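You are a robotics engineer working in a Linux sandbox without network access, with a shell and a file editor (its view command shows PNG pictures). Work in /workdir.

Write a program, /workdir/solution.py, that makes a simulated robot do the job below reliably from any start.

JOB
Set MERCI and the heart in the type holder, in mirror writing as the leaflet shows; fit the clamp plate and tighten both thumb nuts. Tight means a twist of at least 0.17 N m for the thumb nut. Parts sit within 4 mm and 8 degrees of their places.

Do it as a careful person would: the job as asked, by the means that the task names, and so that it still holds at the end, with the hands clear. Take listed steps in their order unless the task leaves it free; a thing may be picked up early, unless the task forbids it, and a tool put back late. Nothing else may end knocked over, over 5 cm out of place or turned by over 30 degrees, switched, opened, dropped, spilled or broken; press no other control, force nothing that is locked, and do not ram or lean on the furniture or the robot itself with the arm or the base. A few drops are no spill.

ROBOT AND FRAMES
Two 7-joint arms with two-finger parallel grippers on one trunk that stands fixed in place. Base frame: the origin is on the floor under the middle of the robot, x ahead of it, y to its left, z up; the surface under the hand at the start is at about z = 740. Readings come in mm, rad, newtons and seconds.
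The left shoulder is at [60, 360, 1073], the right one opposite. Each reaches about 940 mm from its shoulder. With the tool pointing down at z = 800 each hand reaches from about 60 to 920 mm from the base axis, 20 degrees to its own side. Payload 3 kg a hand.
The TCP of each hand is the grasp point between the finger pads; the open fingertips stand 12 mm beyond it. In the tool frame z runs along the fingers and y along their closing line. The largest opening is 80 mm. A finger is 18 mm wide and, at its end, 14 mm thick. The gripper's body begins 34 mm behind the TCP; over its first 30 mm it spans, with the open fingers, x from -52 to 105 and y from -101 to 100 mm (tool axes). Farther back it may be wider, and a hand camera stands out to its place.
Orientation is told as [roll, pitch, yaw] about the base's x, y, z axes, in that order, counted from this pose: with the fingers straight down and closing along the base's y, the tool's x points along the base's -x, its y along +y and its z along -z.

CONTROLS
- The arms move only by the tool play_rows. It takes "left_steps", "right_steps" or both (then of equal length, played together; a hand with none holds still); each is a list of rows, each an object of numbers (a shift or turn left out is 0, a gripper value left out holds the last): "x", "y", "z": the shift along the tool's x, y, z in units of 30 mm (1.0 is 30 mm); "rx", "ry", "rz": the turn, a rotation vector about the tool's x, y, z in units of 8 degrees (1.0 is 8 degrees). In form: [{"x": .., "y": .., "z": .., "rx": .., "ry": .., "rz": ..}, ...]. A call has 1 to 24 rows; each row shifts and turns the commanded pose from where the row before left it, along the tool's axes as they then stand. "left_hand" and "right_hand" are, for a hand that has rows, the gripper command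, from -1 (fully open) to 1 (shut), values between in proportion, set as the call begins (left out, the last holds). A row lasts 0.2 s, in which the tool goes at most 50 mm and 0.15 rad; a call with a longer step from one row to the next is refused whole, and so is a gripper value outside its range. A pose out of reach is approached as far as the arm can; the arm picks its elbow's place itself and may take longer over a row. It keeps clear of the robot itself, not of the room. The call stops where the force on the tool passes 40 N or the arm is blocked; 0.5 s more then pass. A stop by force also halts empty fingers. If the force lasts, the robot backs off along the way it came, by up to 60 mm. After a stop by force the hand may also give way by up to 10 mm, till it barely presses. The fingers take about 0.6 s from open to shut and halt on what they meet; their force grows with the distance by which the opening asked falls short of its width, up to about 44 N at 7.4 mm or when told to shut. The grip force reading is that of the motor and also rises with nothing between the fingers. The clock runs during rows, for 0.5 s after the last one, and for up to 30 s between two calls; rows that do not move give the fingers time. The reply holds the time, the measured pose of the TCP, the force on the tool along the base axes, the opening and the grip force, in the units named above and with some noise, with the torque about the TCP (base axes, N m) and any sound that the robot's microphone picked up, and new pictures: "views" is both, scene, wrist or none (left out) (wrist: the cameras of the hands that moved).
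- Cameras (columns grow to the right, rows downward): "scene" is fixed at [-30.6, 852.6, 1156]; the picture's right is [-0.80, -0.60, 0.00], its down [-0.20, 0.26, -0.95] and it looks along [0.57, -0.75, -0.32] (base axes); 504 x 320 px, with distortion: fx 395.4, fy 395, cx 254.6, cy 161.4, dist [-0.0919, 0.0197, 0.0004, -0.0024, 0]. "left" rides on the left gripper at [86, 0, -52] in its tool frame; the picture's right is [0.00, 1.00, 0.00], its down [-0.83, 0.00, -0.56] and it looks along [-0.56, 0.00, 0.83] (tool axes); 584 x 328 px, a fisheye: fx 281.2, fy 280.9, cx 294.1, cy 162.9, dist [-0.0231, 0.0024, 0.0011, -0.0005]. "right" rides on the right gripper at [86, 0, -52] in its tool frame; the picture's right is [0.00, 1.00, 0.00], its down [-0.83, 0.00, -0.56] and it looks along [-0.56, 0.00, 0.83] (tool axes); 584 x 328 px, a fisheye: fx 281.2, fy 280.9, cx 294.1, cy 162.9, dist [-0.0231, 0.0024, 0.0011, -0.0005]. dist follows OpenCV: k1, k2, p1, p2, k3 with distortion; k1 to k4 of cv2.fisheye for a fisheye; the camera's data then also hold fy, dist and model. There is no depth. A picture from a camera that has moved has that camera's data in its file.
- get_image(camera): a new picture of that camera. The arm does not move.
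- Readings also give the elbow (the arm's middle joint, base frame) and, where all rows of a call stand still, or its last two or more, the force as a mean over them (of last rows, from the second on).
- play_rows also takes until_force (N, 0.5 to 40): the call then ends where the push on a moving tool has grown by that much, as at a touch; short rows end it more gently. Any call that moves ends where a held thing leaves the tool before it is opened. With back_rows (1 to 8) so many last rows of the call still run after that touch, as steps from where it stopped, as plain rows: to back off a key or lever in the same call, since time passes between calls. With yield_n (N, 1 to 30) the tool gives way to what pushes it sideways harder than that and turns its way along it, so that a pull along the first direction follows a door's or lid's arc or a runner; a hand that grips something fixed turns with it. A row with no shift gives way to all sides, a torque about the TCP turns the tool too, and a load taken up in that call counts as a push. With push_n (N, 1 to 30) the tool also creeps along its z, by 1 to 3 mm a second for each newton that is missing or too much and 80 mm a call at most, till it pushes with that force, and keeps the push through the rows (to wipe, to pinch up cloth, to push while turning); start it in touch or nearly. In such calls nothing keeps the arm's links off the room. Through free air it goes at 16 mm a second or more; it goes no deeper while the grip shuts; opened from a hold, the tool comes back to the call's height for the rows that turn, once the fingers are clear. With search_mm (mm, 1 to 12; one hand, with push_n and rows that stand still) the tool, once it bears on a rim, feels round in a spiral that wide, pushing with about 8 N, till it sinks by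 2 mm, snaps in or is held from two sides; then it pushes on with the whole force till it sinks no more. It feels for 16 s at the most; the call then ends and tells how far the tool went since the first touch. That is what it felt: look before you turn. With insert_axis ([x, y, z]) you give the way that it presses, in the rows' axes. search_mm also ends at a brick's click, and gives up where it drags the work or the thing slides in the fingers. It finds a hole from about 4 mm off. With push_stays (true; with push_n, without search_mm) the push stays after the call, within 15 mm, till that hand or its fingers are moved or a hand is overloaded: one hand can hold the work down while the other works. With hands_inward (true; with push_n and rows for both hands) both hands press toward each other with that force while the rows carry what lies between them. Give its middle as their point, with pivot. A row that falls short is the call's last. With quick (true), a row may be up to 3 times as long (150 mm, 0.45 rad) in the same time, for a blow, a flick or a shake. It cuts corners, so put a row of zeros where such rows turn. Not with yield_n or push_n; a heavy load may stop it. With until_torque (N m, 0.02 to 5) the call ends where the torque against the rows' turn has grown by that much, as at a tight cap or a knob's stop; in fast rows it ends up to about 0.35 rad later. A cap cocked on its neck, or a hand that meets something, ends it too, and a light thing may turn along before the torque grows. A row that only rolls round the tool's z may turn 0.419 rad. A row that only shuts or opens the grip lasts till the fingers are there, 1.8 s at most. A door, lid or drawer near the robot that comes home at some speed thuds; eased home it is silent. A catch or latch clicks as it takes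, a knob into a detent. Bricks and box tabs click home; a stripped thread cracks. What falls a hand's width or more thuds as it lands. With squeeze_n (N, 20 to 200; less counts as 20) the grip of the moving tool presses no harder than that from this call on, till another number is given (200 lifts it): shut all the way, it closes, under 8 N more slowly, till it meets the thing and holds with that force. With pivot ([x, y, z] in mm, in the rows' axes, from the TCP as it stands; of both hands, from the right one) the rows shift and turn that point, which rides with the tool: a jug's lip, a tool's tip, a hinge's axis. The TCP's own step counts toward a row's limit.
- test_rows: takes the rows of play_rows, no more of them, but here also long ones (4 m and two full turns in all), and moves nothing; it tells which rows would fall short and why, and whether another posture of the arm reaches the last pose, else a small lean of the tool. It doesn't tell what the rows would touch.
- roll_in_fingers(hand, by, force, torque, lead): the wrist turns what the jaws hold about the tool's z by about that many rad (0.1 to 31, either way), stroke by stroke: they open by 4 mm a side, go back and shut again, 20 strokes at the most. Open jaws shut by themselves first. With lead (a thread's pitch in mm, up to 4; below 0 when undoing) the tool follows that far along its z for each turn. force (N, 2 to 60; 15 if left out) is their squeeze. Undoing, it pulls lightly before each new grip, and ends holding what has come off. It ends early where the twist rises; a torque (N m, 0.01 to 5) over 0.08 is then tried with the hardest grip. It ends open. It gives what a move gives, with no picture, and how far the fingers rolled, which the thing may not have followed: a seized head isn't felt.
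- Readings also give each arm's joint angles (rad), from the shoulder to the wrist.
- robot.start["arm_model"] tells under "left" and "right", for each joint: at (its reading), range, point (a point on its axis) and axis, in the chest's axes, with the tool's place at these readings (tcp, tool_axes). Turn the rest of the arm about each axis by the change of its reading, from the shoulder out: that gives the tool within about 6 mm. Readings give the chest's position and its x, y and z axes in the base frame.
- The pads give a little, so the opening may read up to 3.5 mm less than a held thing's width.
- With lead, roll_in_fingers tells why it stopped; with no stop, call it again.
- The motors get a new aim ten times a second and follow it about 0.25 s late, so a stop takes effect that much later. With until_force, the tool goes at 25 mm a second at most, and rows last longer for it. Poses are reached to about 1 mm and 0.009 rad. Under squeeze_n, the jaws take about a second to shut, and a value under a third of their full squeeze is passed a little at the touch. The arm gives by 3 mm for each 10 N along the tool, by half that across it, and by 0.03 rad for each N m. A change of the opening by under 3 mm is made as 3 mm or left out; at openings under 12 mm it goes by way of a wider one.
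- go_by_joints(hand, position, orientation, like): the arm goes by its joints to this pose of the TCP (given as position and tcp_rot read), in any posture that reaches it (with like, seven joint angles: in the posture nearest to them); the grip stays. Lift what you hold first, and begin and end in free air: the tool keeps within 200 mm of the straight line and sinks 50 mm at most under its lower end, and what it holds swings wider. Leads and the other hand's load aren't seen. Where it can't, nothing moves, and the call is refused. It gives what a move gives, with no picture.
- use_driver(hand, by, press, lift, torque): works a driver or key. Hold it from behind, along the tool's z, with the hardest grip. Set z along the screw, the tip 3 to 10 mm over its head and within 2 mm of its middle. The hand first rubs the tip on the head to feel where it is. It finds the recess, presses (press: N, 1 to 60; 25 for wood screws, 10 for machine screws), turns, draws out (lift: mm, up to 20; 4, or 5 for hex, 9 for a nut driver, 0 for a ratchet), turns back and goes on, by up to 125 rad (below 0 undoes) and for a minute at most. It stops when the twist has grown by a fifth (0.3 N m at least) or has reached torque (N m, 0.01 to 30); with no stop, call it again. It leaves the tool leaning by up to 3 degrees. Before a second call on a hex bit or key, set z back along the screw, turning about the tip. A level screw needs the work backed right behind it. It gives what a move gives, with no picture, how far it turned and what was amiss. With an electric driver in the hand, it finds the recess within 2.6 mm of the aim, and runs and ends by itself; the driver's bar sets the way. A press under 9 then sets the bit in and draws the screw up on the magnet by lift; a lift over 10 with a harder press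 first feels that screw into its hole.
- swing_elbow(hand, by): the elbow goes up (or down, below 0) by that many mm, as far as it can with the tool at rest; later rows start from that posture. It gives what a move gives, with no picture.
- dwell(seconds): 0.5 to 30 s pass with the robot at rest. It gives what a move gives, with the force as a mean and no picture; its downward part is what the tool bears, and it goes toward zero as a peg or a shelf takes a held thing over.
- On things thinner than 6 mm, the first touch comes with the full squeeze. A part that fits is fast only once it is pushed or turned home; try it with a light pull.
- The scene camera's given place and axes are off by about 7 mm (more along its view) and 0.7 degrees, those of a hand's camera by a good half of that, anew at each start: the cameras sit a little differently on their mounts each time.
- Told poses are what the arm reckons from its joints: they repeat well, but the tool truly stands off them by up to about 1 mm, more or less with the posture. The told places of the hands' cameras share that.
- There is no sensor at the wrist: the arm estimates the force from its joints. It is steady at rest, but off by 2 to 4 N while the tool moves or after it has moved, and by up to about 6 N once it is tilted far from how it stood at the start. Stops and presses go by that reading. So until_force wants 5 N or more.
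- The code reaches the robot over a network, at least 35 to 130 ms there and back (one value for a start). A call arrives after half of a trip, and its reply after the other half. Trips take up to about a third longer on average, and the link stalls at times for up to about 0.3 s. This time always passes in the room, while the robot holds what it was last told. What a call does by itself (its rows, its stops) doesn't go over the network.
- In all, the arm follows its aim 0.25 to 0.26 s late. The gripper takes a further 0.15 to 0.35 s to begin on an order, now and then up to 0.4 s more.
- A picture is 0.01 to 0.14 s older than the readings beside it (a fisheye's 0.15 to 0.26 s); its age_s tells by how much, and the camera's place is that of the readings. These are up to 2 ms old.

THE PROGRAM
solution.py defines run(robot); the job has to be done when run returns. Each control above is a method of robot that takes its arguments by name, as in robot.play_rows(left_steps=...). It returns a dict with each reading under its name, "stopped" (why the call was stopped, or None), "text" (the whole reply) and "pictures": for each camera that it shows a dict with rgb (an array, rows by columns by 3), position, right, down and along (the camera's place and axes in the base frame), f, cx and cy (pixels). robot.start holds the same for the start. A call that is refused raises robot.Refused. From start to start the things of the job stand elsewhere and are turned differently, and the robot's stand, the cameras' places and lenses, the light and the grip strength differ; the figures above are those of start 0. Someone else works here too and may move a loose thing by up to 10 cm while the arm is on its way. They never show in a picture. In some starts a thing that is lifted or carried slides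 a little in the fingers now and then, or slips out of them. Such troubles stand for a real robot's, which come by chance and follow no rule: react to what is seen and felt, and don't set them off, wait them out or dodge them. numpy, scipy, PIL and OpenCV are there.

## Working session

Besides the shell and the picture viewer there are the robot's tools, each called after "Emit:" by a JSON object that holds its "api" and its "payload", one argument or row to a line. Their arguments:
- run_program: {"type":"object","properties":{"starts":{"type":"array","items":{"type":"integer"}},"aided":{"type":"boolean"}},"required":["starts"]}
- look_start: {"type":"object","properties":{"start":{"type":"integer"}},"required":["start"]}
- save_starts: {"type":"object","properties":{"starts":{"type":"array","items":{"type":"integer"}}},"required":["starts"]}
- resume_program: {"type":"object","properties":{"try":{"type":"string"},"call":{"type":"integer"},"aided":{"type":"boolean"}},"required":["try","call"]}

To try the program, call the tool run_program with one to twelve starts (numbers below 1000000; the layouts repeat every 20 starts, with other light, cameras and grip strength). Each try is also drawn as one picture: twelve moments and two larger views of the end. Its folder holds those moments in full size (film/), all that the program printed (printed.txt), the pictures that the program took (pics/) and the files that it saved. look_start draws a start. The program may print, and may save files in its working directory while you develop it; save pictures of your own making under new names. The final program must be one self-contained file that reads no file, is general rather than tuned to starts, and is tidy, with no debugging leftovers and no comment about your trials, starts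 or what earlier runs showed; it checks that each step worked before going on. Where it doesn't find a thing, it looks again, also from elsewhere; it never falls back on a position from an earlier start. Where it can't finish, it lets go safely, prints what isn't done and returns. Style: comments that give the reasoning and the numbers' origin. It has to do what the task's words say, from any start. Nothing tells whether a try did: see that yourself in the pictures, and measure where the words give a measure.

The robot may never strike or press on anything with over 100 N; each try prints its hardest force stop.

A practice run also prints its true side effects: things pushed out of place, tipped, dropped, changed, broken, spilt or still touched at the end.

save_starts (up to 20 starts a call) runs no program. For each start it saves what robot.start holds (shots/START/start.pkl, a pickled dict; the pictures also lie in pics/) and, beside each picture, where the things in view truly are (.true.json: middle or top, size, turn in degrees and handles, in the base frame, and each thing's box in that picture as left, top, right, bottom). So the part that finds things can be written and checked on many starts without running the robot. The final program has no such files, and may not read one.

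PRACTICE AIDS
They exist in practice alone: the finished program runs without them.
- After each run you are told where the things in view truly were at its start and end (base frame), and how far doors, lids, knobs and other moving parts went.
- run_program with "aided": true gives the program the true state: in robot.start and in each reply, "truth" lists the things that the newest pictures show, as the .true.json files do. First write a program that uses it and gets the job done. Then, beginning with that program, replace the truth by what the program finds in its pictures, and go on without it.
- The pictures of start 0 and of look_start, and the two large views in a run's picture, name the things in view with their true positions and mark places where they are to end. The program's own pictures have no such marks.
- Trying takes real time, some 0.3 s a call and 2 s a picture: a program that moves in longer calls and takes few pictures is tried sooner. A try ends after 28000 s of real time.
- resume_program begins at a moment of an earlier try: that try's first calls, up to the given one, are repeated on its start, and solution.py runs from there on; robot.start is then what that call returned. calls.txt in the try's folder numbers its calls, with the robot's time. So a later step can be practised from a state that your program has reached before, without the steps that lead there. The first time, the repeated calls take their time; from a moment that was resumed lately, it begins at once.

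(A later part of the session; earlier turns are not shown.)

```bash
cat /tmp/bash_jobs.1000/cd4abe5049c6/stdout | tail -5; cat /tmp/bash_jobs.1000/cd4abe5049c6/stderr | tail -5; cd /workdir; wc -l src/*.py; cat dev/t57.py; nproc
```

```text
real	11m14.647s
user	11m9.855s
sys	0m0.448s
   133 src/10_geometry.py
   140 src/20_camera.py
   171 src/25_fit.py
    72 src/30_things.py
   295 src/35_parts.py
   322 src/40_arm.py
   154 src/50_bench.py
   158 src/60_grips.py
   634 src/70_job.py
    62 src/collect.py
    93 src/debug.py
    38 src/ex1.py
    48 src/ex2.py
    13 src/ex3.py
    26 src/ex4.py
    31 src/ex_common.py
     6 src/tmp_view.py
  2396 total
from t50 import *
src=open('/workdir/src/35_parts.py').read(); f=src[src.index('def recognise('):]
f=f[:f.index('    # Most things rest flat')].replace('def recognise(','def cands(')+'''    solid=[b for b in neighbours if not isinstance(b,Steel)]
    out=[]
    for doubt,entries in ((0,flat),(1,fits)):
        for value,kind,pose in entries:
            sh=[align([SHAPES[kind]],pose,[v],np.array([1,1,1,.02,.02,.02]),(3,2),solid)[1] for v in views]
            out.append(dict(value=value,doubt=doubt,overlap=overlap(kind,pose),edges=np.mean(sh),kind=kind,pose=pose,mk=marking_match(kind,pose,patches),lik=min(q.likeness(kind,pose) for q in patches),c=Part(kind,pose).centre,tilt=tilt_of(pose)))
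    return out
'''
exec(f,S.__dict__)
rows=[]; i=0
for run in ('024','025','026','027'):
    for k in kept(run):
        if k['tag']=='holder': holder=k['ref']
        if k['tag']!='examine': continue
        old=S.tilt_of(k['pose']); spot=k['ref'][:3,3]
        i+=1
        easy=len(k['views'])==2 and old<1 and spot[2]<760
        if i%2!=int(sys.argv[2]) or easy and (i//2)%5 or run<'026' and spot[2]>760: continue
        V=k['V']; k['V']=V; t=truth_near(k,spot); del k['V']
        rows.append(dict(run=k['run'],n=k['n'],nv=len(V),t=t,C=S.cands(V,spot,boxes(k))))
        if len(V)==4: rows.append(dict(run=k['run'],n=k['n'],nv=2,t=t,C=S.cands(V[:2],spot,boxes(k))))
pickle.dump(rows,open(sys.argv[1],'wb'))
2
```

```bash
cd /workdir; cat src/35_parts.py
```

```text
# ----------------------------------------------------------------------------- stamps and nuts

# A stamp's x runs across its letter and y up the letter. It stands on a foot 24 mm deep; its body is 18 mm deep.
WIDTHS = {"M": 19.0, "E": 12.0, "R": 14.0, "C": 15.5, "I": 11.0, "heart": 21.0, "A": 18.0, "L": 10.0}
FOOT, FACE, LETTER_TOP = 8.0, 27.5, 29.0
NUT_RADIUS, NUT_HEIGHT = 12.0, 11.0
NUT_FLIP = frame((0, 0, NUT_HEIGHT), roll=180)

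# The middle lines of the strokes, 2.5 mm wide, as they show on the faces: mirrored.
STROKES = {
    "M": [[(-7.2, -6.4), (-7.2, 6.4), (0, -2.4), (7.2, 6.4), (7.2, -6.4)]],
    "E": [[(-4, 6.4), (4, 6.4), (4, -6.4), (-4, -6.4)], [(4, 0), (-2.6, 0)]],
    "R": [[(4.7, -6.4), (4.7, 6.4), (-1.5, 6.4), (-3.7, 5.2), (-4.5, 2.8), (-3.7, 0.6), (-1.5, -0.5), (4.7, -0.5)],
          [(-0.5, -0.5), (-4.7, -6.4)]],
    "C": [[(6 * np.cos(a) - 0.4, 6.4 * np.sin(a)) for a in np.radians(range(-140, 141, 20))]],
    "I": [[(0, -6.4), (0, 6.4)], [(-2.7, 6.4), (2.7, 6.4)], [(-2.7, -6.4), (2.7, -6.4)]],
    "heart": [[(side * x, y) for x, y in ((0, -5.6), (5.8, 0.3), (7, 2.7), (6.2, 5.3), (4, 6.4), (2.2, 5.7), (0, 3.2))]
              for side in (1, -1)],
    "A": [[(-6.7, -6.4), (0, 6.4), (6.7, -6.4)], [(-4, -2), (4, -2)]],
    "L": [[(2.2, 6.4), (2.2, -6.4), (-2.8, -6.4)]],
}


def stamp_shape(half):
    foot, ledge, waist, face = (rectangle(half, *size) for size in ((12, 0), (12, FOOT), (9, FOOT), (9, FACE)))
    return Shape([Box((-half, half), (-12, 12), (0, FOOT)), Box((-half, half), (-9, 9), (FOOT, FACE))],
                 [foot, ledge, face, *zip(foot[1:], ledge[1:]), *zip(waist[1:], face[1:])], 1.5)


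SHAPES = {kind: stamp_shape(width / 2) for kind, width in WIDTHS.items()}
SHAPES["nut"] = Shape([Box((-11.5, 11.5), (-4.8, 4.8), (0, NUT_HEIGHT), frame(yaw=yaw)) for yaw in (0, 45, 90, 135)],
                      [circle(NUT_RADIUS, 0), circle(NUT_RADIUS, NUT_HEIGHT), circle(3, NUT_HEIGHT), circle(3.6, 0)], 1.2,
                      hulls=[np.vstack([circle(NUT_RADIUS, 0), circle(NUT_RADIUS, NUT_HEIGHT)])])
SHAPES["plate"] = PLATE


def marking(kind):
    """Points on a thing's top and how bright each should be: a cream letter on black, or a nut's dark hole."""
    scale, half = 10, 12
    canvas = np.zeros((2 * half * scale,) * 2, np.uint8)
    x, y = np.indices(canvas.shape)[::-1] / scale - half
    if kind == "nut":
        canvas[np.hypot(x, y) > 3] = 255
        inside, z = np.hypot(x, y) < 7, NUT_HEIGHT
    else:
        lines = [np.int32(np.round(scale * (np.array(line) + half))) for line in STROKES[kind]]
        cv2.polylines(canvas, lines, False, 255, int(2.5 * scale))
        if kind == "heart":
            cv2.fillPoly(canvas, lines, 255)
        inside, z = (np.abs(x) < WIDTHS[kind] / 2 - 0.4) & (np.abs(y) < 8.6), LETTER_TOP - 0.6
    chosen = inside & (np.indices(canvas.shape) % 6 == 0).all(0)
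    return np.c_[x[chosen], y[chosen], np.full(chosen.sum(), z)], cv2.GaussianBlur(canvas, (0, 0), 0.5 * scale)[chosen] / 255


MARKINGS = {kind: marking(kind) for kind in [*WIDTHS, "nut"]}


class Patch:
    """The piece of a view round a place, to compare stamps and nuts with. Known neighbours count neither way."""

    def __init__(self, view, place, neighbours):
        self.view, self.origin, self.to_camera = view, view.origin, inverse(view.camera)
        self.scale = view.eye.focal[0] / np.linalg.norm(place - view.origin)
        half = int(34 * self.scale)
        self.corner = np.round(view.project(place)) - half
        self.pixels = self.corner + np.indices((2 * half + 1,) * 2).T
        behind = apply(view.camera, 1000 * view.eye.rays(self.pixels))
        self.shown = sample(view.part, self.pixels)
        self.face = np.dstack([sample(view.tones, self.pixels)[..., 0], view.sees(behind)]).astype(np.float32)
        # Brass that glares is bleached, so what is overexposed tells nothing either.
        glare = (sample(view.rgb[..., 0], self.pixels) > 248) & (self.shown < 0.9)
        self.seen = view.sees(behind) & ~glare
        black = self.shown > sample(view.yellow, self.pixels) + 0.2
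        for box in neighbours:
            self.seen &= ~(box.hides(view.origin, behind) & (black if isinstance(box, Steel) else True))
        self.gain = ((2 * self.shown - 1) * self.seen).astype(np.float32)

    def project(self, pose, points):
        return self.view.eye.pixels(apply(self.to_camera @ pose, points)) - self.corner

    def middle(self, place):
        """The middle of the blot nearest to a place."""
        pixel = self.view.project(place)
        for _ in range(6):
            weights = self.shown * self.seen * (np.linalg.norm(self.pixels - pixel, axis=-1) < 19 * self.scale) + 1e-6
            pixel = np.tensordot(weights, self.pixels, 2) / weights.sum()
        return pixel

    def outline(self, kind, pose):
        mask = np.zeros(self.gain.shape, np.uint8)
        shape = SHAPES[kind]
        # Blur widens a blot by about 3 %.
        for corners in self.project(pose, shape.middle + 1.03 * (shape.hulls - shape.middle)):
            cv2.fillConvexPoly(mask, cv2.convexHull(np.int32(16 * corners)), 1, cv2.LINE_4, 4)
        return mask

    def covered(self, kind, pose):
        """What an outline covers of the blot, less what it covers of the background; a part shows about 500 mm2."""
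        return float(np.vdot(self.gain, self.outline(kind, pose))) / self.scale ** 2 / 500

    def likeness(self, kind, pose):
        """Shared over joint area of an outline and of the blot in and just round it."""
        inside = self.outline(kind, pose)
        near = cv2.dilate(inside, np.ones((int(8 * self.scale) | 1,) * 2))
        return np.sum(self.shown * self.seen * inside) / (np.sum(np.maximum(self.shown, inside) * self.seen * near) + 1)

    def marked(self, kind, pose):
        """Correlation of a thing's marking with what shows there, and how squarely the camera sees that."""
        if kind == "nut" and apply(inverse(pose), self.origin)[2] < 0:
            pose = pose @ NUT_FLIP
        facing = ramp(unit(self.origin - apply(pose, (0, 0, FACE / 2))) @ pose[:3, 2], 0.5, 0.7)
        points, bright = MARKINGS[kind]
        shown, weights = sample(self.face, self.project(pose, points)).T
        if not facing or weights.mean() < 0.5:
            return 0.0, 0.0
        a, b = (values - values @ weights / weights.sum() for values in (shown, bright))
        return (a * b) @ weights / np.sqrt((a * a) @ weights * ((b * b) @ weights) + 1e-9), facing


def marking_match(kind, pose, patches, enough=1.0):
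    """The mean over the views; it is marked down unless they see the top squarely enough, taken together."""
    values, weights = np.array([patch.marked(kind, pose) for patch in patches]).T
    return values @ weights / max(enough, weights.sum())


def coverage(kind, pose, patches):
    return sum(patch.covered(kind, pose) for patch in patches) / len(patches)


def merit(kind, pose, patches):
    """Outline and marking together. The square keeps chance matches of a marking, up to 0.4, from counting much."""
    marked = marking_match(kind, pose, patches)
    return coverage(kind, pose, patches) + 0.5 * marked * abs(marked)


# Which shifts and turns are free, along and about x, y and z.
ALL, SLIDING, LEVEL = (1, 1, 1, 1, 1, 1), (1, 1, 0, 0, 0, 1), (1, 1, 1, 0, 0, 1)


def climb(score, kind, pose, patches, sizes, free=ALL, axes=np.eye(4)):
    """Shift and turn a thing along the free ones of some axes, in steps of the given sizes, while its score grows."""
    best = score(kind, pose, patches)
    own = np.kron(np.eye(2), axes[:3, :3].T @ pose[:3, :3])
    # It turns about its middle or about its top; the latter keeps a marking that fits in place.
    middle = SHAPES[kind].middle
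    for size in sizes:
        moves = [frame(pivot) @ nudge(sign * step) @ frame(-pivot)
                 for step in np.diag([size] * 3 + [size / 14] * 3)[np.array(free, bool)] @ own for sign in (1, -1)
                 for pivot in ([middle, 2 * middle] if step[3:].any() else [middle])]
        for _ in range(8):
            before = best
            for move in moves:
                value = score(kind, pose @ move, patches)
                if value > best:
                    best, pose = value, pose @ move
            if best - before < 1e-3:
                break
    return best, kind, pose


def rested(kind, pose):
    """The nearest pose, with the same middle, in which a thing can rest on level ground."""
    # On its front or back a stamp is tilted by 8 degrees, since its foot stands out.
    sides = circle(1, 0) if kind == "nut" else [(1, 0, 0), (-1, 0, 0), (0, 0.99, -0.14), (0, -0.99, -0.14)]
    up = max(np.vstack([UP, -UP, sides]) @ pose[:3, :3].T, key=lambda way: way[2])
    middle = apply(pose, SHAPES[kind].middle)
    turn = unit(np.cross(up, UP)) * np.arccos(min(1, up[2] / np.linalg.norm(up)))
    return frame(middle) @ nudge(np.r_[0, 0, 0, turn]) @ frame(-middle) @ pose


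def resting(kind, turn):
    """A turned thing, shifted so that it touches the origin's level with its middle over the origin."""
    part = Part(kind, turn)
    return frame((*-part.centre[:2], -part.bottom)) @ turn


class Part:
    """A loose thing with its pose and the close views that it was found in."""

    def __init__(self, kind, pose, views=()):
        self.kind, self.pose, self.views = kind, pose, list(views)
        self.shape = SHAPES[kind]
        self.likeness = self.marked = 0.0

    @property
    def centre(self):
        return apply(self.pose, self.shape.middle)

    @property
    def bottom(self):
        return apply(self.pose, self.shape.hulls)[..., 2].min()

    @property
    def named(self):
        """Whether its kind is certain. The outline of a stamp that hides its face tells only about how wide it is."""
        return self.kind not in WIDTHS or self.marked > 0.65

    @property
    def hidden(self):
        """Whether it is a stamp that has to be stood up before its letter can be read."""
        return not self.named and tilt_of(self.pose) > 30

    def boxes(self, grown=0.0):
        return self.shape.at(self.pose, grown)

    def refit(self, views, neighbours, free=SLIDING, axes=np.eye(4)):
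        """Correct the pose along the free axes, and tell whether the views show the thing there."""
        if self.kind == "plate":
            self.pose, self.likeness = align([PLATE], self.pose, views, np.where(free, ANYHOW, 1e-5), (14, 9, 5, 3, 2), neighbours)
            return self.likeness > 0.6
        patches = [Patch(view, self.centre, neighbours) for view in views]
        _, _, self.pose = climb(merit, self.kind, self.pose, patches, (1.6, 0.8, 0.4, 0.2), free, axes)
        self.likeness = min(patch.likeness(self.kind, self.pose) for patch in patches)
        self.marked = marking_match(self.kind, self.pose, patches)
        return self.likeness + 0.3 * max(0, self.marked) > 0.8

    def settle(self, levels, neighbours):
        """Put a thing that is nearly on one of the levels exactly on it; two views tell height only to 2 mm."""
        lift = min(np.array(levels) - self.bottom, key=abs)
        self.pose = frame((0, 0, lift if abs(lift) < 3.1 else 0)) @ self.pose
        return self.refit(self.views, neighbours) and self.bottom > TABLE - 1


def meeting_point(patches, place):
    """The point nearest to the rays through the blot's middle in all views."""
    normal, side = 0.01 * np.eye(3), 0.01 * place
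    for patch in patches:
        ray = patch.view.camera[:3, :3] @ patch.view.eye.rays(patch.middle(place))
        across = np.eye(3) - np.outer(ray, ray)
        normal, side = normal + across, side + across @ patch.origin
    x, y, z = np.linalg.solve(normal, side)
    return np.array([x, y, np.clip(z, TABLE + 5, TABLE + 55)])


def best_of(entries, count):
    return sorted(entries, key=lambda entry: -entry[0])[:count]


def hole_radius(pose, view):
    """The radius of the hole in a nut's face: that of a circle fitted to the strongest edges round its axis."""
    ways, radii = circle(1, 0)[1:], np.arange(1.0, 6.01, 0.1)
    rows, middle = np.c_[ways[:, :2], np.ones(len(ways))], np.array([0, 0, NUT_HEIGHT])
    for _ in range(3):
        tones = sample(view.tones, view.project(apply(pose, middle + ways[:, None] * radii[:, None])))
        edges = radii[3:-3][np.argmax(np.linalg.norm(tones[:, 6:] - tones[:, :-6], axis=-1), 1)]
        x, y, radius = least_squares(lambda fit: rows @ fit - edges, (0, 0, np.median(edges)), loss="cauchy", f_scale=0.3).x
        middle += (x, y, 0)
    return radius


def oriented(pose, views):
    """A nut's pose with z out of its top. It takes the thread only one way up, and its hole tells which.

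    That shows a radius of 2.9 mm in the top and of 3.6 mm in the underside.
    """
    def top_shows(face):
        return sum(3.25 - hole_radius(face, view) for view in views if unit(apply(inverse(face), view.origin))[2] > 0.5) \
            + 0.01 * face[2, 2]

    return max(pose, pose @ NUT_FLIP, key=top_shows)


def recognise(views, place, neighbours):
    """The stamp or nut near a place that best explains two or more close views.

    A narrow, a middling and a wide stamp are tried on their foot, side, front and face and leaning, and a nut
    flat and on its rim, each at every turn. Into the outlines that fit best go all letters, both ways round.
    """
    patches = [Patch(view, place, neighbours) for view in views]
    centre = meeting_point(patches, place)

    def turned(kinds, rest, yaws):
        poses = [(kind, frame(centre, yaw) @ rest @ frame(-SHAPES[kind].middle)) for kind in kinds for yaw in yaws]
        return best_of([(coverage(kind, pose, patches), kind, pose) for kind, pose in poses], 1)[0][1:]

    rests = [(frame(roll=angle), 180) for angle in (0, 180)]
    rests += [(frame(pitch=angle), 360) for angle in (45, 90)] + [(frame(roll=angle), 360) for angle in (50, 98)]
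    outlines = [climb(coverage, *turned(("I", "C", "heart"), rest, range(first, first + 90, 15)), patches, (1.6, 0.8))
                for rest, period in rests for first in range(0, period, 90)]
    fits = [climb(merit, *turned(["nut"], frame(roll=angle), range(0, 360, 15)), patches, (1.6, 0.8)) for angle in (0, 40, 90)]
    for _, _, pose in best_of(outlines, 5):
        fits += [climb(merit, kind, pose @ frame(yaw=yaw), patches, (1.0,), LEVEL, pose)
                 for kind in WIDTHS for yaw in (0, 180)]
    fits = [climb(merit, *fit[1:], patches, (1.6, 0.8, 0.4)) for fit in best_of(fits, 8)]
    flat = [climb(merit, kind, rested(kind, pose), patches, (1.6, 0.8, 0.4), LEVEL) for _, kind, pose in fits]

    def overlap(kind, pose):
        solid = [box for box in neighbours if not isinstance(box, Steel)]
        return max(0, -2 - distance_from(solid, apply(pose, SHAPES[kind].points)).min())

    # Most things rest flat; one is taken to lean only where that fits clearly better, and not through a neighbour.
    _, kind, pose = best_of([(value - doubt - 0.05 * overlap(kind, pose), kind, pose)
                             for doubt, entries in ((0, flat), (0.06, fits)) for value, kind, pose in entries], 1)[0]
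    return Part(kind, oriented(pose, views) if kind == "nut" else pose, views)
```

```bash
cd /workdir; cat src/70_job.py
```

```text
# ----------------------------------------------------------------------------- the job

# Waypoints and openings of the left hand, above and in front of the leaflets; the right one mirrors them.
SURVEY = (((410, 400, 1060, 0, 22, 0), 80), ((490, 400, 1070, 0, 0, 0), 20),
          ((490, 130, 1070, 0, 0, 0), 50), ((410, 130, 1060, 0, 22, 0), 30))
SURVEY_SHIFTS = ((0, 0), (-40, 60), (20, -60))
# The stamps stop the open fingers at 42 degrees either way from square to the row.
SWING = 31.0
# Half as much again as is asked; the pads slip at 0.35 N m.
TIGHT = 0.26


class Job:
    def __init__(self, robot):
        self.arms = [Arm(robot, "left"), Arm(robot, "right")]
        self.active = None          # the arm that is not parked
        self.bench = None
        self.surveys, self.misses, self.stale = 0, 0, True
        self.carrying = None        # the plan of the part in the hand
        self.failed = []            # the arms and waypoints of picks that went wrong
        self.efforts = {arm: partial(self.effort, arm) for arm in self.arms}
        self.tight = set()
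        self.begun = False          # whether anything has been picked up
        self.homes = {}             # where the spare stamps stood before that

    # -- getting about

    def obstacles(self):
        return self.bench.obstacles() if self.bench else []

    def engage(self, arm):
        """Let one arm work, or none; the other waits at the side."""
        if self.active not in (None, arm):
            self.active.park(self.obstacles())
        self.active = arm

    def effort(self, arm, way):
        """What speaks against an arm's going to a waypoint; a failure there counts against all like it, too."""
        failures = [np.abs(way - failed) for other, failed in self.failed if other is arm]
        repeats = sum(int(off[:3].max() < 60) + int(off.max() < 20) for off in failures)
        return 2 * arm.strain(way) + 0.4 * (arm is not self.active) + abs(way[3] - arm.aim[3]) / 500 + 0.7 * repeats

    def venture(self, arm, path):
        """Follow a path and take a picture. If that fails, the path's end is avoided from then on."""
        self.failed.append((arm, path[-1]))
        view = arm.follow(path, look=True)
        self.failed.pop()
        return view

    def look_at(self, target, distance, earlier=(), toward=None):
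        """A picture of a place: from a given side, else 40 degrees off the earlier ones, else from above."""
        def unfit(side):
            if toward is None and earlier:
                return 15 * sum(max(0, side @ unit(view.origin - target) - 0.77) for view in earlier)
            return 8 * (1 - side @ (UP if toward is None else toward))

        options = []
        for arm, yaw, pitch, farther in itertools.product(self.arms, range(-180, 180, 30), (30, 15, 0, -15), (0, 40, 90)):
            pose = arm.viewpoint(target, distance + farther, yaw, pitch)
            options += [(unfit(-(pose @ arm.eye.mount)[:3, 2]) + farther / 60 + 2 * self.effort(arm, way), arm, way)
                        for way in arm.ways_for(pose)]
        obstacles, refusals = self.obstacles(), 0
        for _, arm, way in sorted(options, key=lambda option: option[0]):
            points = arm.points
            if lifted(way, points)[2] == way[2] and arm.clearance([way], obstacles, points) > 0:
                self.engage(arm)
                path = arm.path_to(way, obstacles)
                if path:
                    return self.venture(arm, path)
                refusals += 1
                if refusals == 12:
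                    break
        raise OutOfSight("no hand can get a close look at a thing")

    def close_views(self, target, distance):
        """Two pictures of a place from different sides, or none if it can't be seen."""
        with suppress(OutOfSight):
            view = self.look_at(target, distance + 15)
            return [view, self.look_at(target, distance, [view])]

    # -- finding things

    def survey(self):
        """Eight pictures from high up, from other places each time. The first ones also calibrate the cameras."""
        shift = np.r_[SURVEY_SHIFTS[self.surveys % len(SURVEY_SHIFTS)], 0, 0, 0, 0]
        self.surveys += 1
        self.engage(None)
        views = []
        for arm in self.arms:
            self.engage(arm)
            for way, opening in SURVEY:
                arm.spread(opening)
                views.append(arm.go(arm.mirrored(way + shift), self.obstacles(), look=True))
            arm.calibrated = arm.calibrated or calibrate(arm.eye, views[-len(SURVEY):]) > 0.85
            if not arm.calibrated:
                raise Trouble(f"the {arm.side} camera does not show the finger pads clearly")
        return views

    def take_stock(self):
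        views = self.survey()
        self.bench = self.bench or Bench(views)
        self.bench.views = views
        keep("survey", None, views, None)
        self.find_holder()
        self.bench.find_spots()
        if not self.having("plate"):
            self.find_plate()
        self.check_neighbours()
        self.examine_spots()
        self.stale = False

    def having(self, kind):
        return [part for part in self.bench.known if part.kind == kind and part.named]

    def locate_holder(self, views, hidden=()):
        """Correct the holder's pose, which a push of 4 N shifts."""
        bench = self.bench
        pose, share = bench.fit_holder(views, "plate" in bench.fitted, hidden)
        log("holder", share, step_between(bench.holder, pose) * K)
        keep("holder", None, views, pose)
        if share < 0.4:
            raise Trouble("the holder is not where it was")
        bench.move_holder(pose)

    def find_holder(self):
        """Find the holder, and see how far the work in it has come."""
        bench = self.bench
        for score, pose in bench.holder_places():
            bench.move_holder(pose)
            views = self.close_views(apply(pose, (0, 0, RIM)), 175)
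            if not views:
                continue
            # Whatever is in it, the outer edges are there. Only the short ones show a shift along the slot.
            fits = [bench.fit_holder(views, plated, [ROW.at(pose)], shift) for plated in (False, True) for shift in (0, -8, 8)]
            pose, share = max(fits, key=lambda fit: fit[1])
            log("find holder", share, score, pose[:3, 3], yaw_of(pose))
            keep("holder", None, views, pose)
            # The holder scores 0.65 or more from afar and 0.5 or more from near; other things reach 0.6 and 0.4.
            if share > 0.35 and score + share > 1.1:
                bench.move_holder(pose)
                bench.fitted = {}
                for name in SEATS:
                    if not self.in_place(name, views) and "plate" not in bench.fitted:
                        break
                return
        raise Trouble("the holder was not found")

    def find_plate(self):
        bench = self.bench
        for pose in bench.plate_places():
            plate = Part("plate", pose)
            plate.views = self.close_views(plate.centre, 185)
            if not plate.views:
                continue
            neighbours = bench.neighbours(plate.centre)
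            plate.refit(plate.views, neighbours)
            plate.refit(plate.views, neighbours, ALL)
            flat = Part("plate", rested("plate", plate.pose), plate.views)
            flat.settle((TABLE, BOARD, TABLE + RIB_TOP), neighbours)
            log("plate", plate.likeness, flat.likeness, plate.pose[:3, 3], flat.pose[:3, 3], tilt_of(plate.pose))
            # Its tilt is told to about 2 degrees, so it is taken to lean only where that is more or fits clearly better.
            plate = plate if plate.likeness + 0.04 * tilt_of(plate.pose) > flat.likeness + 0.2 else flat
            keep("plate", plate, plate.views, pose, neighbours)
            if plate.likeness > 0.6:
                if plate is flat and abs(plate.bottom - TABLE - RIB_TOP) < 1:
                    bench.ribs = bench.ribs or [RIBS.at(plate.pose)]
                bench.loose.append(plate)
                return
        raise Trouble("the clamp plate was not found")

    def check_neighbours(self):
        """A thing that has turned up beside a known one may have hit that: look whether it still stands as it did."""
        bench = self.bench
        for part in list(bench.loose):
            if part.kind != "plate" and any(np.linalg.norm(spot - part.centre) < 60 for spot in bench.spots):
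                place = part.centre
                with suppress(OutOfSight):
                    if not part.refit([self.look_at(place, 150)], bench.neighbours(place, part)):
                        bench.loose.remove(part)
                        bench.spots.append(place)
                    log("neighbour", part.kind, part in bench.loose, part.likeness, part.marked, part.edges, part.centre - place)

    def examine_spots(self):
        """Look at the spots on the work place, which reaches about 450 mm from the holder, and farther if need be."""
        bench = self.bench

        def complete():
            unread = sum(part.hidden for part in bench.loose)
            return sum(not self.having(kind) for kind in WORD) <= unread and len(self.having("nut")) >= 2

        def worth_a_look(spot):
            # A part that was dropped is not among what has lain farther off from the first.
            old = self.begun and self.misses < 3 and chart(bench.first_views, spot[None, None], "yellow")[0, 0] > 0
            return np.linalg.norm(spot - bench.holder[:3, 3]) < 450 or not complete() and not old

        while (spot := next(filter(worth_a_look, bench.spots), None)) is not None:
            self.examine(spot)
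        if not complete():
            self.miss("not all stamps and nuts were found")
        for kind in SPARES:
            for part in self.having(kind):
                if tilt_of(part.pose) < 1 and not self.begun:
                    self.homes[kind] = part.pose

    def miss(self, what):
        """A thing may have been moved, or taken for another: so every second time all are looked at anew."""
        self.misses += 1
        if self.misses % 2 == 0:
            self.bench.loose = []
        raise Trouble(what)

    def identify(self, spot):
        """The stamp or nut that is most like what lies at a spot, and whether it fits well enough."""
        views, neighbours = self.close_views(spot, 135), self.bench.neighbours(spot)
        if not views:
            return None, False
        part = recognise(views, spot, neighbours)
        found = part.settle(self.bench.levels(part.centre), neighbours)
        # A thing that leans or fits badly gets two more looks, one that lies gets them at both its ends.
        if part.likeness > 0.5 and part.centre[2] > TABLE and not (found and part.named and tilt_of(part.pose) < 1):
            axis = part.pose[:3, 2]
            with suppress(OutOfSight):
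                for toward in (axis, -axis) if abs(axis[2]) < 0.7 else (None, None):
                    views.append(self.look_at(part.centre, 135, views, toward))
            part = recognise(views, part.centre, neighbours)
            found = part.settle(self.bench.levels(part.centre), neighbours)
        log("examine", spot, part.kind, found, part.likeness, part.marked, part.centre, yaw_of(part.pose), tilt_of(part.pose))
        keep("examine", part, views, frame(spot), neighbours)
        # Among the things nearby is a brass bead with a hole, 18 mm across, that fills 0.6 of a nut's outline.
        return part, found and (part.kind != "nut" or part.likeness > 0.7)

    def examine(self, spot):
        bench = self.bench
        part, found = self.identify(spot)
        bench.spots = [other for other in bench.spots if other is not spot]
        if found:
            bench.loose.append(part)
            bench.spots = [other for other in bench.spots if distance_from(part.boxes(), other) > 6]
        elif part is None or part.likeness > 0.3:
            bench.clutter.append(spot)

    def in_place(self, name, views):
        """Whether the views show a part at its seat in the holder. If so, it counts as fitted from now on."""
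        bench = self.bench
        bench.fitted.pop(name, None)
        seat = bench.holder @ SEATS[name]
        part = Part(name.split()[0], seat)
        if name in WORD:
            # In the row only the faces show clearly.
            patches = [Patch(view, part.centre, ()) for view in views]
            fits = [climb(partial(marking_match, enough=0.2), name, seat @ frame((x, 0, 0)), patches, (0.8, 0.4, 0.2), SLIDING)
                    for x in (0, -2, -6, -9)]
            part.marked, _, part.pose = best_of(fits, 1)[0]
            # Right beside the bright steel a letter matches less well, down to 0.6; in a single view it is known.
            clear = part.named or len(views) == 1 and part.marked > 0.45
        else:
            heights = (0,) if name == "plate" else np.arange(0, NUT_STARTED - NUT_HOME + 1, 2)
            leeway = ON_LEVEL if name == "plate" else np.array([0.3, 0.3, 2, 1e-3, 1e-3, 1e-3])
            part.pose, share = max((align([part.shape], seat @ frame((0, 0, z)), views, leeway, (3, 2), bench.parts())
                                    for z in heights), key=lambda fit: fit[1])
            part.likeness = share
            top = apply(part.pose, circle(7.5, NUT_HEIGHT))
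            clear = share > 0.6 if name == "plate" else share > 0.4 and chart(views, top[None], "yellow").mean() > 0.4
        off = step_between(seat, part.pose)
        log("in place", name, part.likeness, part.marked, off * K)
        keep("place", part, views, seat)
        if clear and np.hypot(*off[:2]) < 3.5 and abs(off[5]) < 0.1:
            bench.fitted[name] = part
        elif name in WORD and part.named and abs(off[1]) < 2 and abs(off[5]) < 0.1:
            # It has dropped into the slot short of its seat, and is to be taken from there.
            bench.loose = [other for other in bench.loose if other.kind != name] + [part]
        return name in bench.fitted

    # -- moving things

    def plan(self, part, goals, **manner):
        """A plan that the robot agrees to, with the arm brought over the part, and the view from there."""
        for _ in range(8):
            plan = best_plan(self.bench, part, goals, self.efforts, **manner)
            if plan is None:
                break
            arm, points = plan.arm, hand_points(plan.opening)
            log("plan", part.kind, manner, arm.side, plan.pick, plan.place, plan.grip[:3, 3])
            self.engage(arm)
            arm.spread(plan.opening)
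            start, end = approach(plan.pick, points), approach(plan.place, points)
            across = next(arm.route(start, end, self.obstacles(), points), None)
            path = across and arm.path_to(start, self.obstacles(), [plan.pick, start] + across + [plan.place])
            if path:
                return plan, self.venture(arm, path)
< truncated lines 292-339 >
        part.pose = pose @ inverse(plan.grip)
        log("hold", part.kind, share, step_between(arm.pose, pose) * K, arm.gap)
        keep("hold", part, [view], arm.pose @ inverse(plan.grip))
        if share < 0.4 or abs(arm.gap - plan.width) > 2.5 or np.linalg.norm(step_between(arm.pose, pose)[:3]) > 4.5:
            raise Trouble(f"the {part.kind} has slid in the fingers")
        plan.grip = inverse(part.pose) @ arm.pose
        arm.load = part.shape.at(inverse(plan.grip))

    def release(self):
        plan, self.carrying = self.carrying, None
        plan.arm.load = []
        plan.arm.spread(plan.opening)

    def stagings(self, part, cramped):
        """Lists of poses on the free table for a part: upright, else lying where it can be stood up next."""
        bench, kind = self.bench, part.kind
        places = bench.free_places(part)

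        def poses(turn):
            return [frame(place, yaw) @ resting(kind, turn) for place in places for yaw in range(0, 360, 30)]

        if part.named and kind in self.homes:
            yield [self.homes[kind]]
        # Let go at a slant, a thing rocks upright; the narrowest stamp would fall over at 20 degrees, a nut at 65.
        slant = 35 if kind == "nut" else 10
        slants = [frame(**{axis: angle}) for angle in (slant, -slant) for axis in ("pitch", "roll") if kind != "plate"]
        upright = [poses(turn) for turn in [frame()] + slants]
        yield from upright
        # A stamp lies on its side and a nut on its rim; that also rocks back from up to 24 degrees.
        sideways = [frame(pitch=90) @ frame(yaw=spin) for spin in range(0, 360, 90)]
        for turn in {"plate": [], "nut": [frame(pitch=angle) for angle in (90, 100)]}.get(kind, sideways):
            if best_plan(bench, part, poses(turn), self.efforts, cramped=cramped):
                # A stamp can't be stood up from behind: its face has to point roughly at the robot or sideways.
                yield [pose for pose in poses(turn)[:60] if pose[0, 2] < 0.6
                       and any(best_plan(bench, Part(kind, pose), goals, self.efforts) for goals in upright)]

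    def stage(self, part):
        """Move a part that can't go straight into the holder to a free place."""
        for cramped, goals in ((cramped, goals) for cramped in (False, True) for goals in self.stagings(part, cramped)):
            plan, view = self.plan(part, goals, cramped=cramped)
            if plan:
                break
        else:
            self.miss(f"no hand can take the {part.kind}")
        self.pick_up(plan, view)
        arm = plan.arm
        self.check_hold(arm.go(lifted(plan.place, arm.points, 2), self.obstacles(), look=True))
        place = waypoint(plan.goal @ plan.grip, plan.place[3])
        arm.move([raised(place, 12)], 10.0)
        if arm.press(raised(place, -1.5)) > 5:
            raise Trouble(f"something is in the way where the {part.kind} was to go")
        self.release()
        arm.rise()
        self.failed.pop()
        if part.kind == "plate":
            raise Trouble("the plate had to be moved")
        self.bench.spots.insert(0, Part(part.kind, plan.goal).centre)
        self.examine(self.bench.spots[0])

    def fetch(self, kind, seats):
        """Pick a part up in a grip that suits one of its seats in the holder, and tell which seat."""
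        bench = self.bench
        for part in list(bench.loose):
            if part.kind != kind and HEAD.at(bench.holder).distance(part.centre) < 16 and part.bottom > BOARD + 3:
                self.stage(part)        # it has fallen into the holder or onto it
        for _ in range(5):
            parts = sorted((part for part in self.having(kind) if part in bench.loose), key=lambda part: -part.marked)
            for part in parts:
                plan, view = self.plan(part, [bench.holder @ seat for seat in seats], fine=True)
                if plan:
                    self.pick_up(plan, view)
                    return inverse(bench.holder) @ plan.goal
            if not parts and kind in WIDTHS:
                parts = sorted((part for part in bench.loose if part.hidden),
                               key=lambda part: abs(WIDTHS[part.kind] - WIDTHS[kind]))
            if not parts:
                self.miss(f"the {kind} was not found")
            self.stage(parts[0])
        raise Trouble(f"the {kind} could not be brought into a good grip")

    def insert(self, seat, entries):
        """Bring the part in the hand down into a seat in the holder.

        Its way leads through narrow places; each is given by its height over the seat and by how far along
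        the slot the part is best off the seat there. Where it sticks, the robot feels for the way in.
        """
        plan, bench = self.carrying, self.bench
        arm = plan.arm

        def way(height, along=0.0):
            return waypoint(bench.holder @ frame((along, 0, height)) @ seat @ plan.grip, plan.place[3])

        # The plate or a nut would hide an end of the holder, so with them the camera looks from beside the row.
        above = lifted(way(0, entries[0][1]), arm.points, 8)
        asides = [np.r_[bench.holder[:3, 1] * by, 0, 0, 0] for by in {"plate": (-50, 50), "nut": (-30, 30)}.get(plan.part.kind, ())]
        path = next(filter(None, (arm.path_to(above + aside, self.obstacles(), [above]) for aside in asides + [0])), None)
        if path is None:
            raise Trouble(f"the {arm.side} arm has no free way")
        view = arm.follow(path, look=True)
        self.check_hold(view)
        self.locate_holder([view], plan.part.boxes(1.0))
        over = way(entries[0][0] + 4, entries[0][1])
        arm.move([np.r_[over[:2], arm.aim[2], over[3:]], over], 10.0)
        for (height, along), (deeper, _) in zip(entries, entries[1:] + [(-3.5, 0)]):
            arm.move([np.r_[way(0, along)[:2], arm.aim[2], way(0)[3:]]])
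            for searched in (False, True):
                arm.press(np.r_[arm.aim[:2], way(deeper + 2)[2], arm.aim[3:]], 1.5)
                short = arm.where[2] - way(max(0, deeper + 2))[2]
                log("press", plan.part.kind, height, short, (inverse(bench.holder @ seat) @ arm.pose @ inverse(plan.grip))[:3, 3], arm.reading("ft_force"))
                if short < 2:
                    break
                if searched:
                    raise Trouble(f"the {plan.part.kind} did not go in")
                arm.play([{}] * 3, push_n=9, search_mm=3)
                log("search", arm.reply["stopped"], arm.reply["text"].split("\n")[-3:])
                arm.aim = arm.where

    def leave(self, name):
        """Let go of the part in its seat, and see that it is there."""
        plan, bench = self.carrying, self.bench
        arm, part = plan.arm, plan.part
        # Feeling its way in, the part may have dragged the holder along.
        dragged = np.r_[(arm.pose @ inverse(plan.grip) - bench.holder @ SEATS[name])[:2, 3], 0]
        self.release()
        view = arm.rise(25, look=True)
        bench.move_holder(frame(dragged) @ bench.holder)
        if name == "plate":
            bench.fitted[name] = part
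        self.locate_holder([view], [] if name == "plate" else part.shape.at(bench.holder @ SEATS[name], 1.0))
        if not self.in_place(name, [view]):
            raise Trouble(f"the {part.kind} does not sit right")
        self.failed.pop()

    # -- the steps

    def set_stamp(self, name):
        """Each stamp goes in 6 mm off the one before and is slid up to it; the last one takes the gap that is left."""
        last = name == WORD[-1]
        entry = frame((0 if last else -6, 0, 0)) @ SEATS[name]
        self.fetch(name, [entry])
        self.insert(entry, [(LETTER_TOP, -2.5 * last), (RIM - SLOT_FLOOR, 0)])
        arm = self.carrying.arm
        if not last:
            reached = (inverse(self.bench.holder @ SEATS[name]) @ arm.pose @ inverse(self.carrying.grip))[0, 3]
            arm.move([raised(arm.where, 0.5)])
            # A millimetre too far only shifts the holder, and makes sure that the row is closed.
            arm.press(arm.aim + np.r_[self.bench.holder[:3, 0] * (1.2 - reached), 0, 0, 0], 1.0)
        self.leave(name)

    def fit_plate(self, name):
        """The window passes over the letters, which are packed toward +x, before the holes meet the studs."""
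        seat = self.fetch(name, [SEATS[name] @ frame(yaw=yaw) for yaw in (0, 180)])
        self.insert(seat, [(SLOT_FLOOR + LETTER_TOP - RIM, 0.7), (STUD_TIP - RIM, 0)])
        self.leave(name)

    def start_nut(self, name):
        seat = self.fetch("nut", [SEATS[name] @ frame((0, 0, NUT_STARTED - NUT_HOME), flip + yaw)
                                  for yaw in (0, 20, -20) for flip in (0, 180)])
        self.insert(seat, [(STUD_TIP - NUT_STARTED, 0)])
        self.leave(name)
        self.tight.discard(name)
        nut = self.bench.fitted[name]
        if nut.bottom < TABLE + NUT_HOME + 2.5:
            # It has slid right over the thread, so it is upside down after all.
            nut.pose = nut.pose @ NUT_FLIP
            self.bench.loose.append(self.bench.fitted.pop(name))
            self.stage(nut)

    def straddle(self, name):
        """Bring open fingers down round a nut on its stud, square to the row. Returns the arm and that waypoint."""
        bench = self.bench
        points = hand_points(2 * NUT_RADIUS + PLAY)

        def pose(flip):
            return bench.holder @ SEATS[name] @ frame((0, 0, FINGERTIP + 2.5), flip) @ FINGERS_DOWN

        options = [(sum(self.effort(arm, turned(way, by)) for by in (-SWING, SWING)), arm, flip, way)
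                   for arm in self.arms for flip in (0, 180) for way in arm.ways_for(pose(flip))]
        for cost, arm, flip, way in sorted(options, key=lambda option: option[0]):
            sweep = [turned(way, by) for by in np.linspace(-SWING, SWING, 5)]
            if cost == np.inf or arm.clearance(sweep, bench.obstacles(bench.fitted[name], 0.0), points) < 0:
                continue
            self.engage(arm)
            arm.spread(2 * NUT_RADIUS + PLAY)
            path = arm.path_to(raised(way, 35), self.obstacles(), sweep)
            if path:
                self.nut_height(name, self.venture(arm, path))
                way = waypoint(pose(flip), way[3])
                arm.move([raised(way, 30)])
                if arm.press(way, 3.0, 8.0) > 2:
                    self.failed.append((arm, turned(way, SWING)))
                    raise Trouble("the fingers met something on their way to a nut")
                return arm, way
        raise Trouble("no hand can turn a nut there")

    def nut_height(self, name, view):
        """See that a nut is on its stud, and tell how far above the plate."""
        self.locate_holder([view])
        if not self.in_place(name, [view]):
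            raise Trouble("a nut is not on its stud")
        return self.bench.fitted[name].bottom - TABLE - NUT_HOME

    def tighten(self, name):
        """Turn a nut clockwise, stroke by stroke, till the torque is reached with the nut down on the plate."""
        # The 6 mm of thread take about 38 strokes.
        for _ in range(4):
            arm, way = self.straddle(name)
            for _ in range(15):
                arm.move([turned(way, SWING)])
                stopped = arm.call("roll_in_fingers", hand=arm.side, by=np.radians(2 * SWING), force=30, torque=TIGHT, lead=PITCH)
                log("roll", stopped, arm.where - way, arm.gap, arm.reply["text"].split("\n")[-1:])
                arm.aim, arm.opening = arm.where, None
                arm.spread(2 * NUT_RADIUS + PLAY)
                if stopped:
                    break
            arm.move([way])
            height = self.nut_height(name, arm.move([raised(way, 35)], 15.0, look=True))
            if stopped and "torque asked for" in stopped and height < 2.5:
                self.tight.add(name)
                return
        raise Trouble("a nut did not become tight")

    # -- the whole

    def let_go(self):
        """After trouble: put what the hand still holds back where it came from, and clear the table."""
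        arm, plan = self.active, self.carrying
        if plan and arm.gap > 5:
            arm.rise(10)
            arm.go(lifted(plan.pick, arm.points, 10), self.obstacles())
            arm.press(raised(plan.pick, -1), 2.0)
        if plan:
            self.release()
        elif arm and arm.opening == 0:
            arm.spread(arm.gap + PLAY, squeeze_n=200)
        if arm:
            arm.rise(10)

    def strays(self):
        """The spare stamps that a falling part has knocked over or aside; one that hides its face may be among them."""
        unread = [part for part in self.bench.loose if part.hidden] if self.homes else []
        return [part for kind, home in self.homes.items() for part in self.having(kind) or unread
                if apart(part.pose, home) > 30 or turn_between(part.pose, home) > 20]

    def remaining(self):
        """The steps that are still to do, in their order: (what, method, the part or its name)."""
        fitted = self.bench.fitted if self.bench else {}
        steps = [(f"set the stamp {name}", self.set_stamp, name) for name in WORD]
        steps += [("fit the clamp plate", self.fit_plate, "plate")]
        steps += [(f"put thumb {name} on its stud", self.start_nut, name) for name in NUTS]
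        return [step for step in steps if step[2] not in fitted] \
            + [(f"tighten thumb {name}", self.tighten, name) for name in NUTS if name not in self.tight or name not in fitted] \
            + [("put a spare stamp back", self.stage, part) for part in self.strays()]

    def work(self):
        # The hands start somewhere over the table: first up, above the leaflets, then aside.
        for arm in self.arms:
            arm.move([np.r_[arm.aim[:2], PARKED[2], arm.aim[3:]]])
            arm.park([])
        attempts = Counter()
        while self.remaining():
            what, step, name = self.remaining()[0]
            if attempts[what] == 10:
                return
            try:
                if self.stale:
                    self.let_go()
                    self.take_stock()
                    continue
                log("STEP", what)
                step(name)
            except Trouble as trouble:
                print(f"Trying to {what}: {trouble}.")
                self.stale = True
            attempts[what] += 1

    def finish(self):
        """Leave the hands empty and at the sides."""
        for _ in range(3):
            try:
                self.let_go()
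                return self.engage(None)
            except Trouble as trouble:
                print(f"Clearing the hands: {trouble}.")


def run(robot):
    job = Job(robot)
    try:
        job.work()
    except Trouble as trouble:
        print(f"Giving up: {trouble}.")
    job.finish()
    left = [step[0] for step in job.remaining()]
    print("Not done: " + "; ".join(left) + "." if left else "Done: the type is set and clamped.")
```

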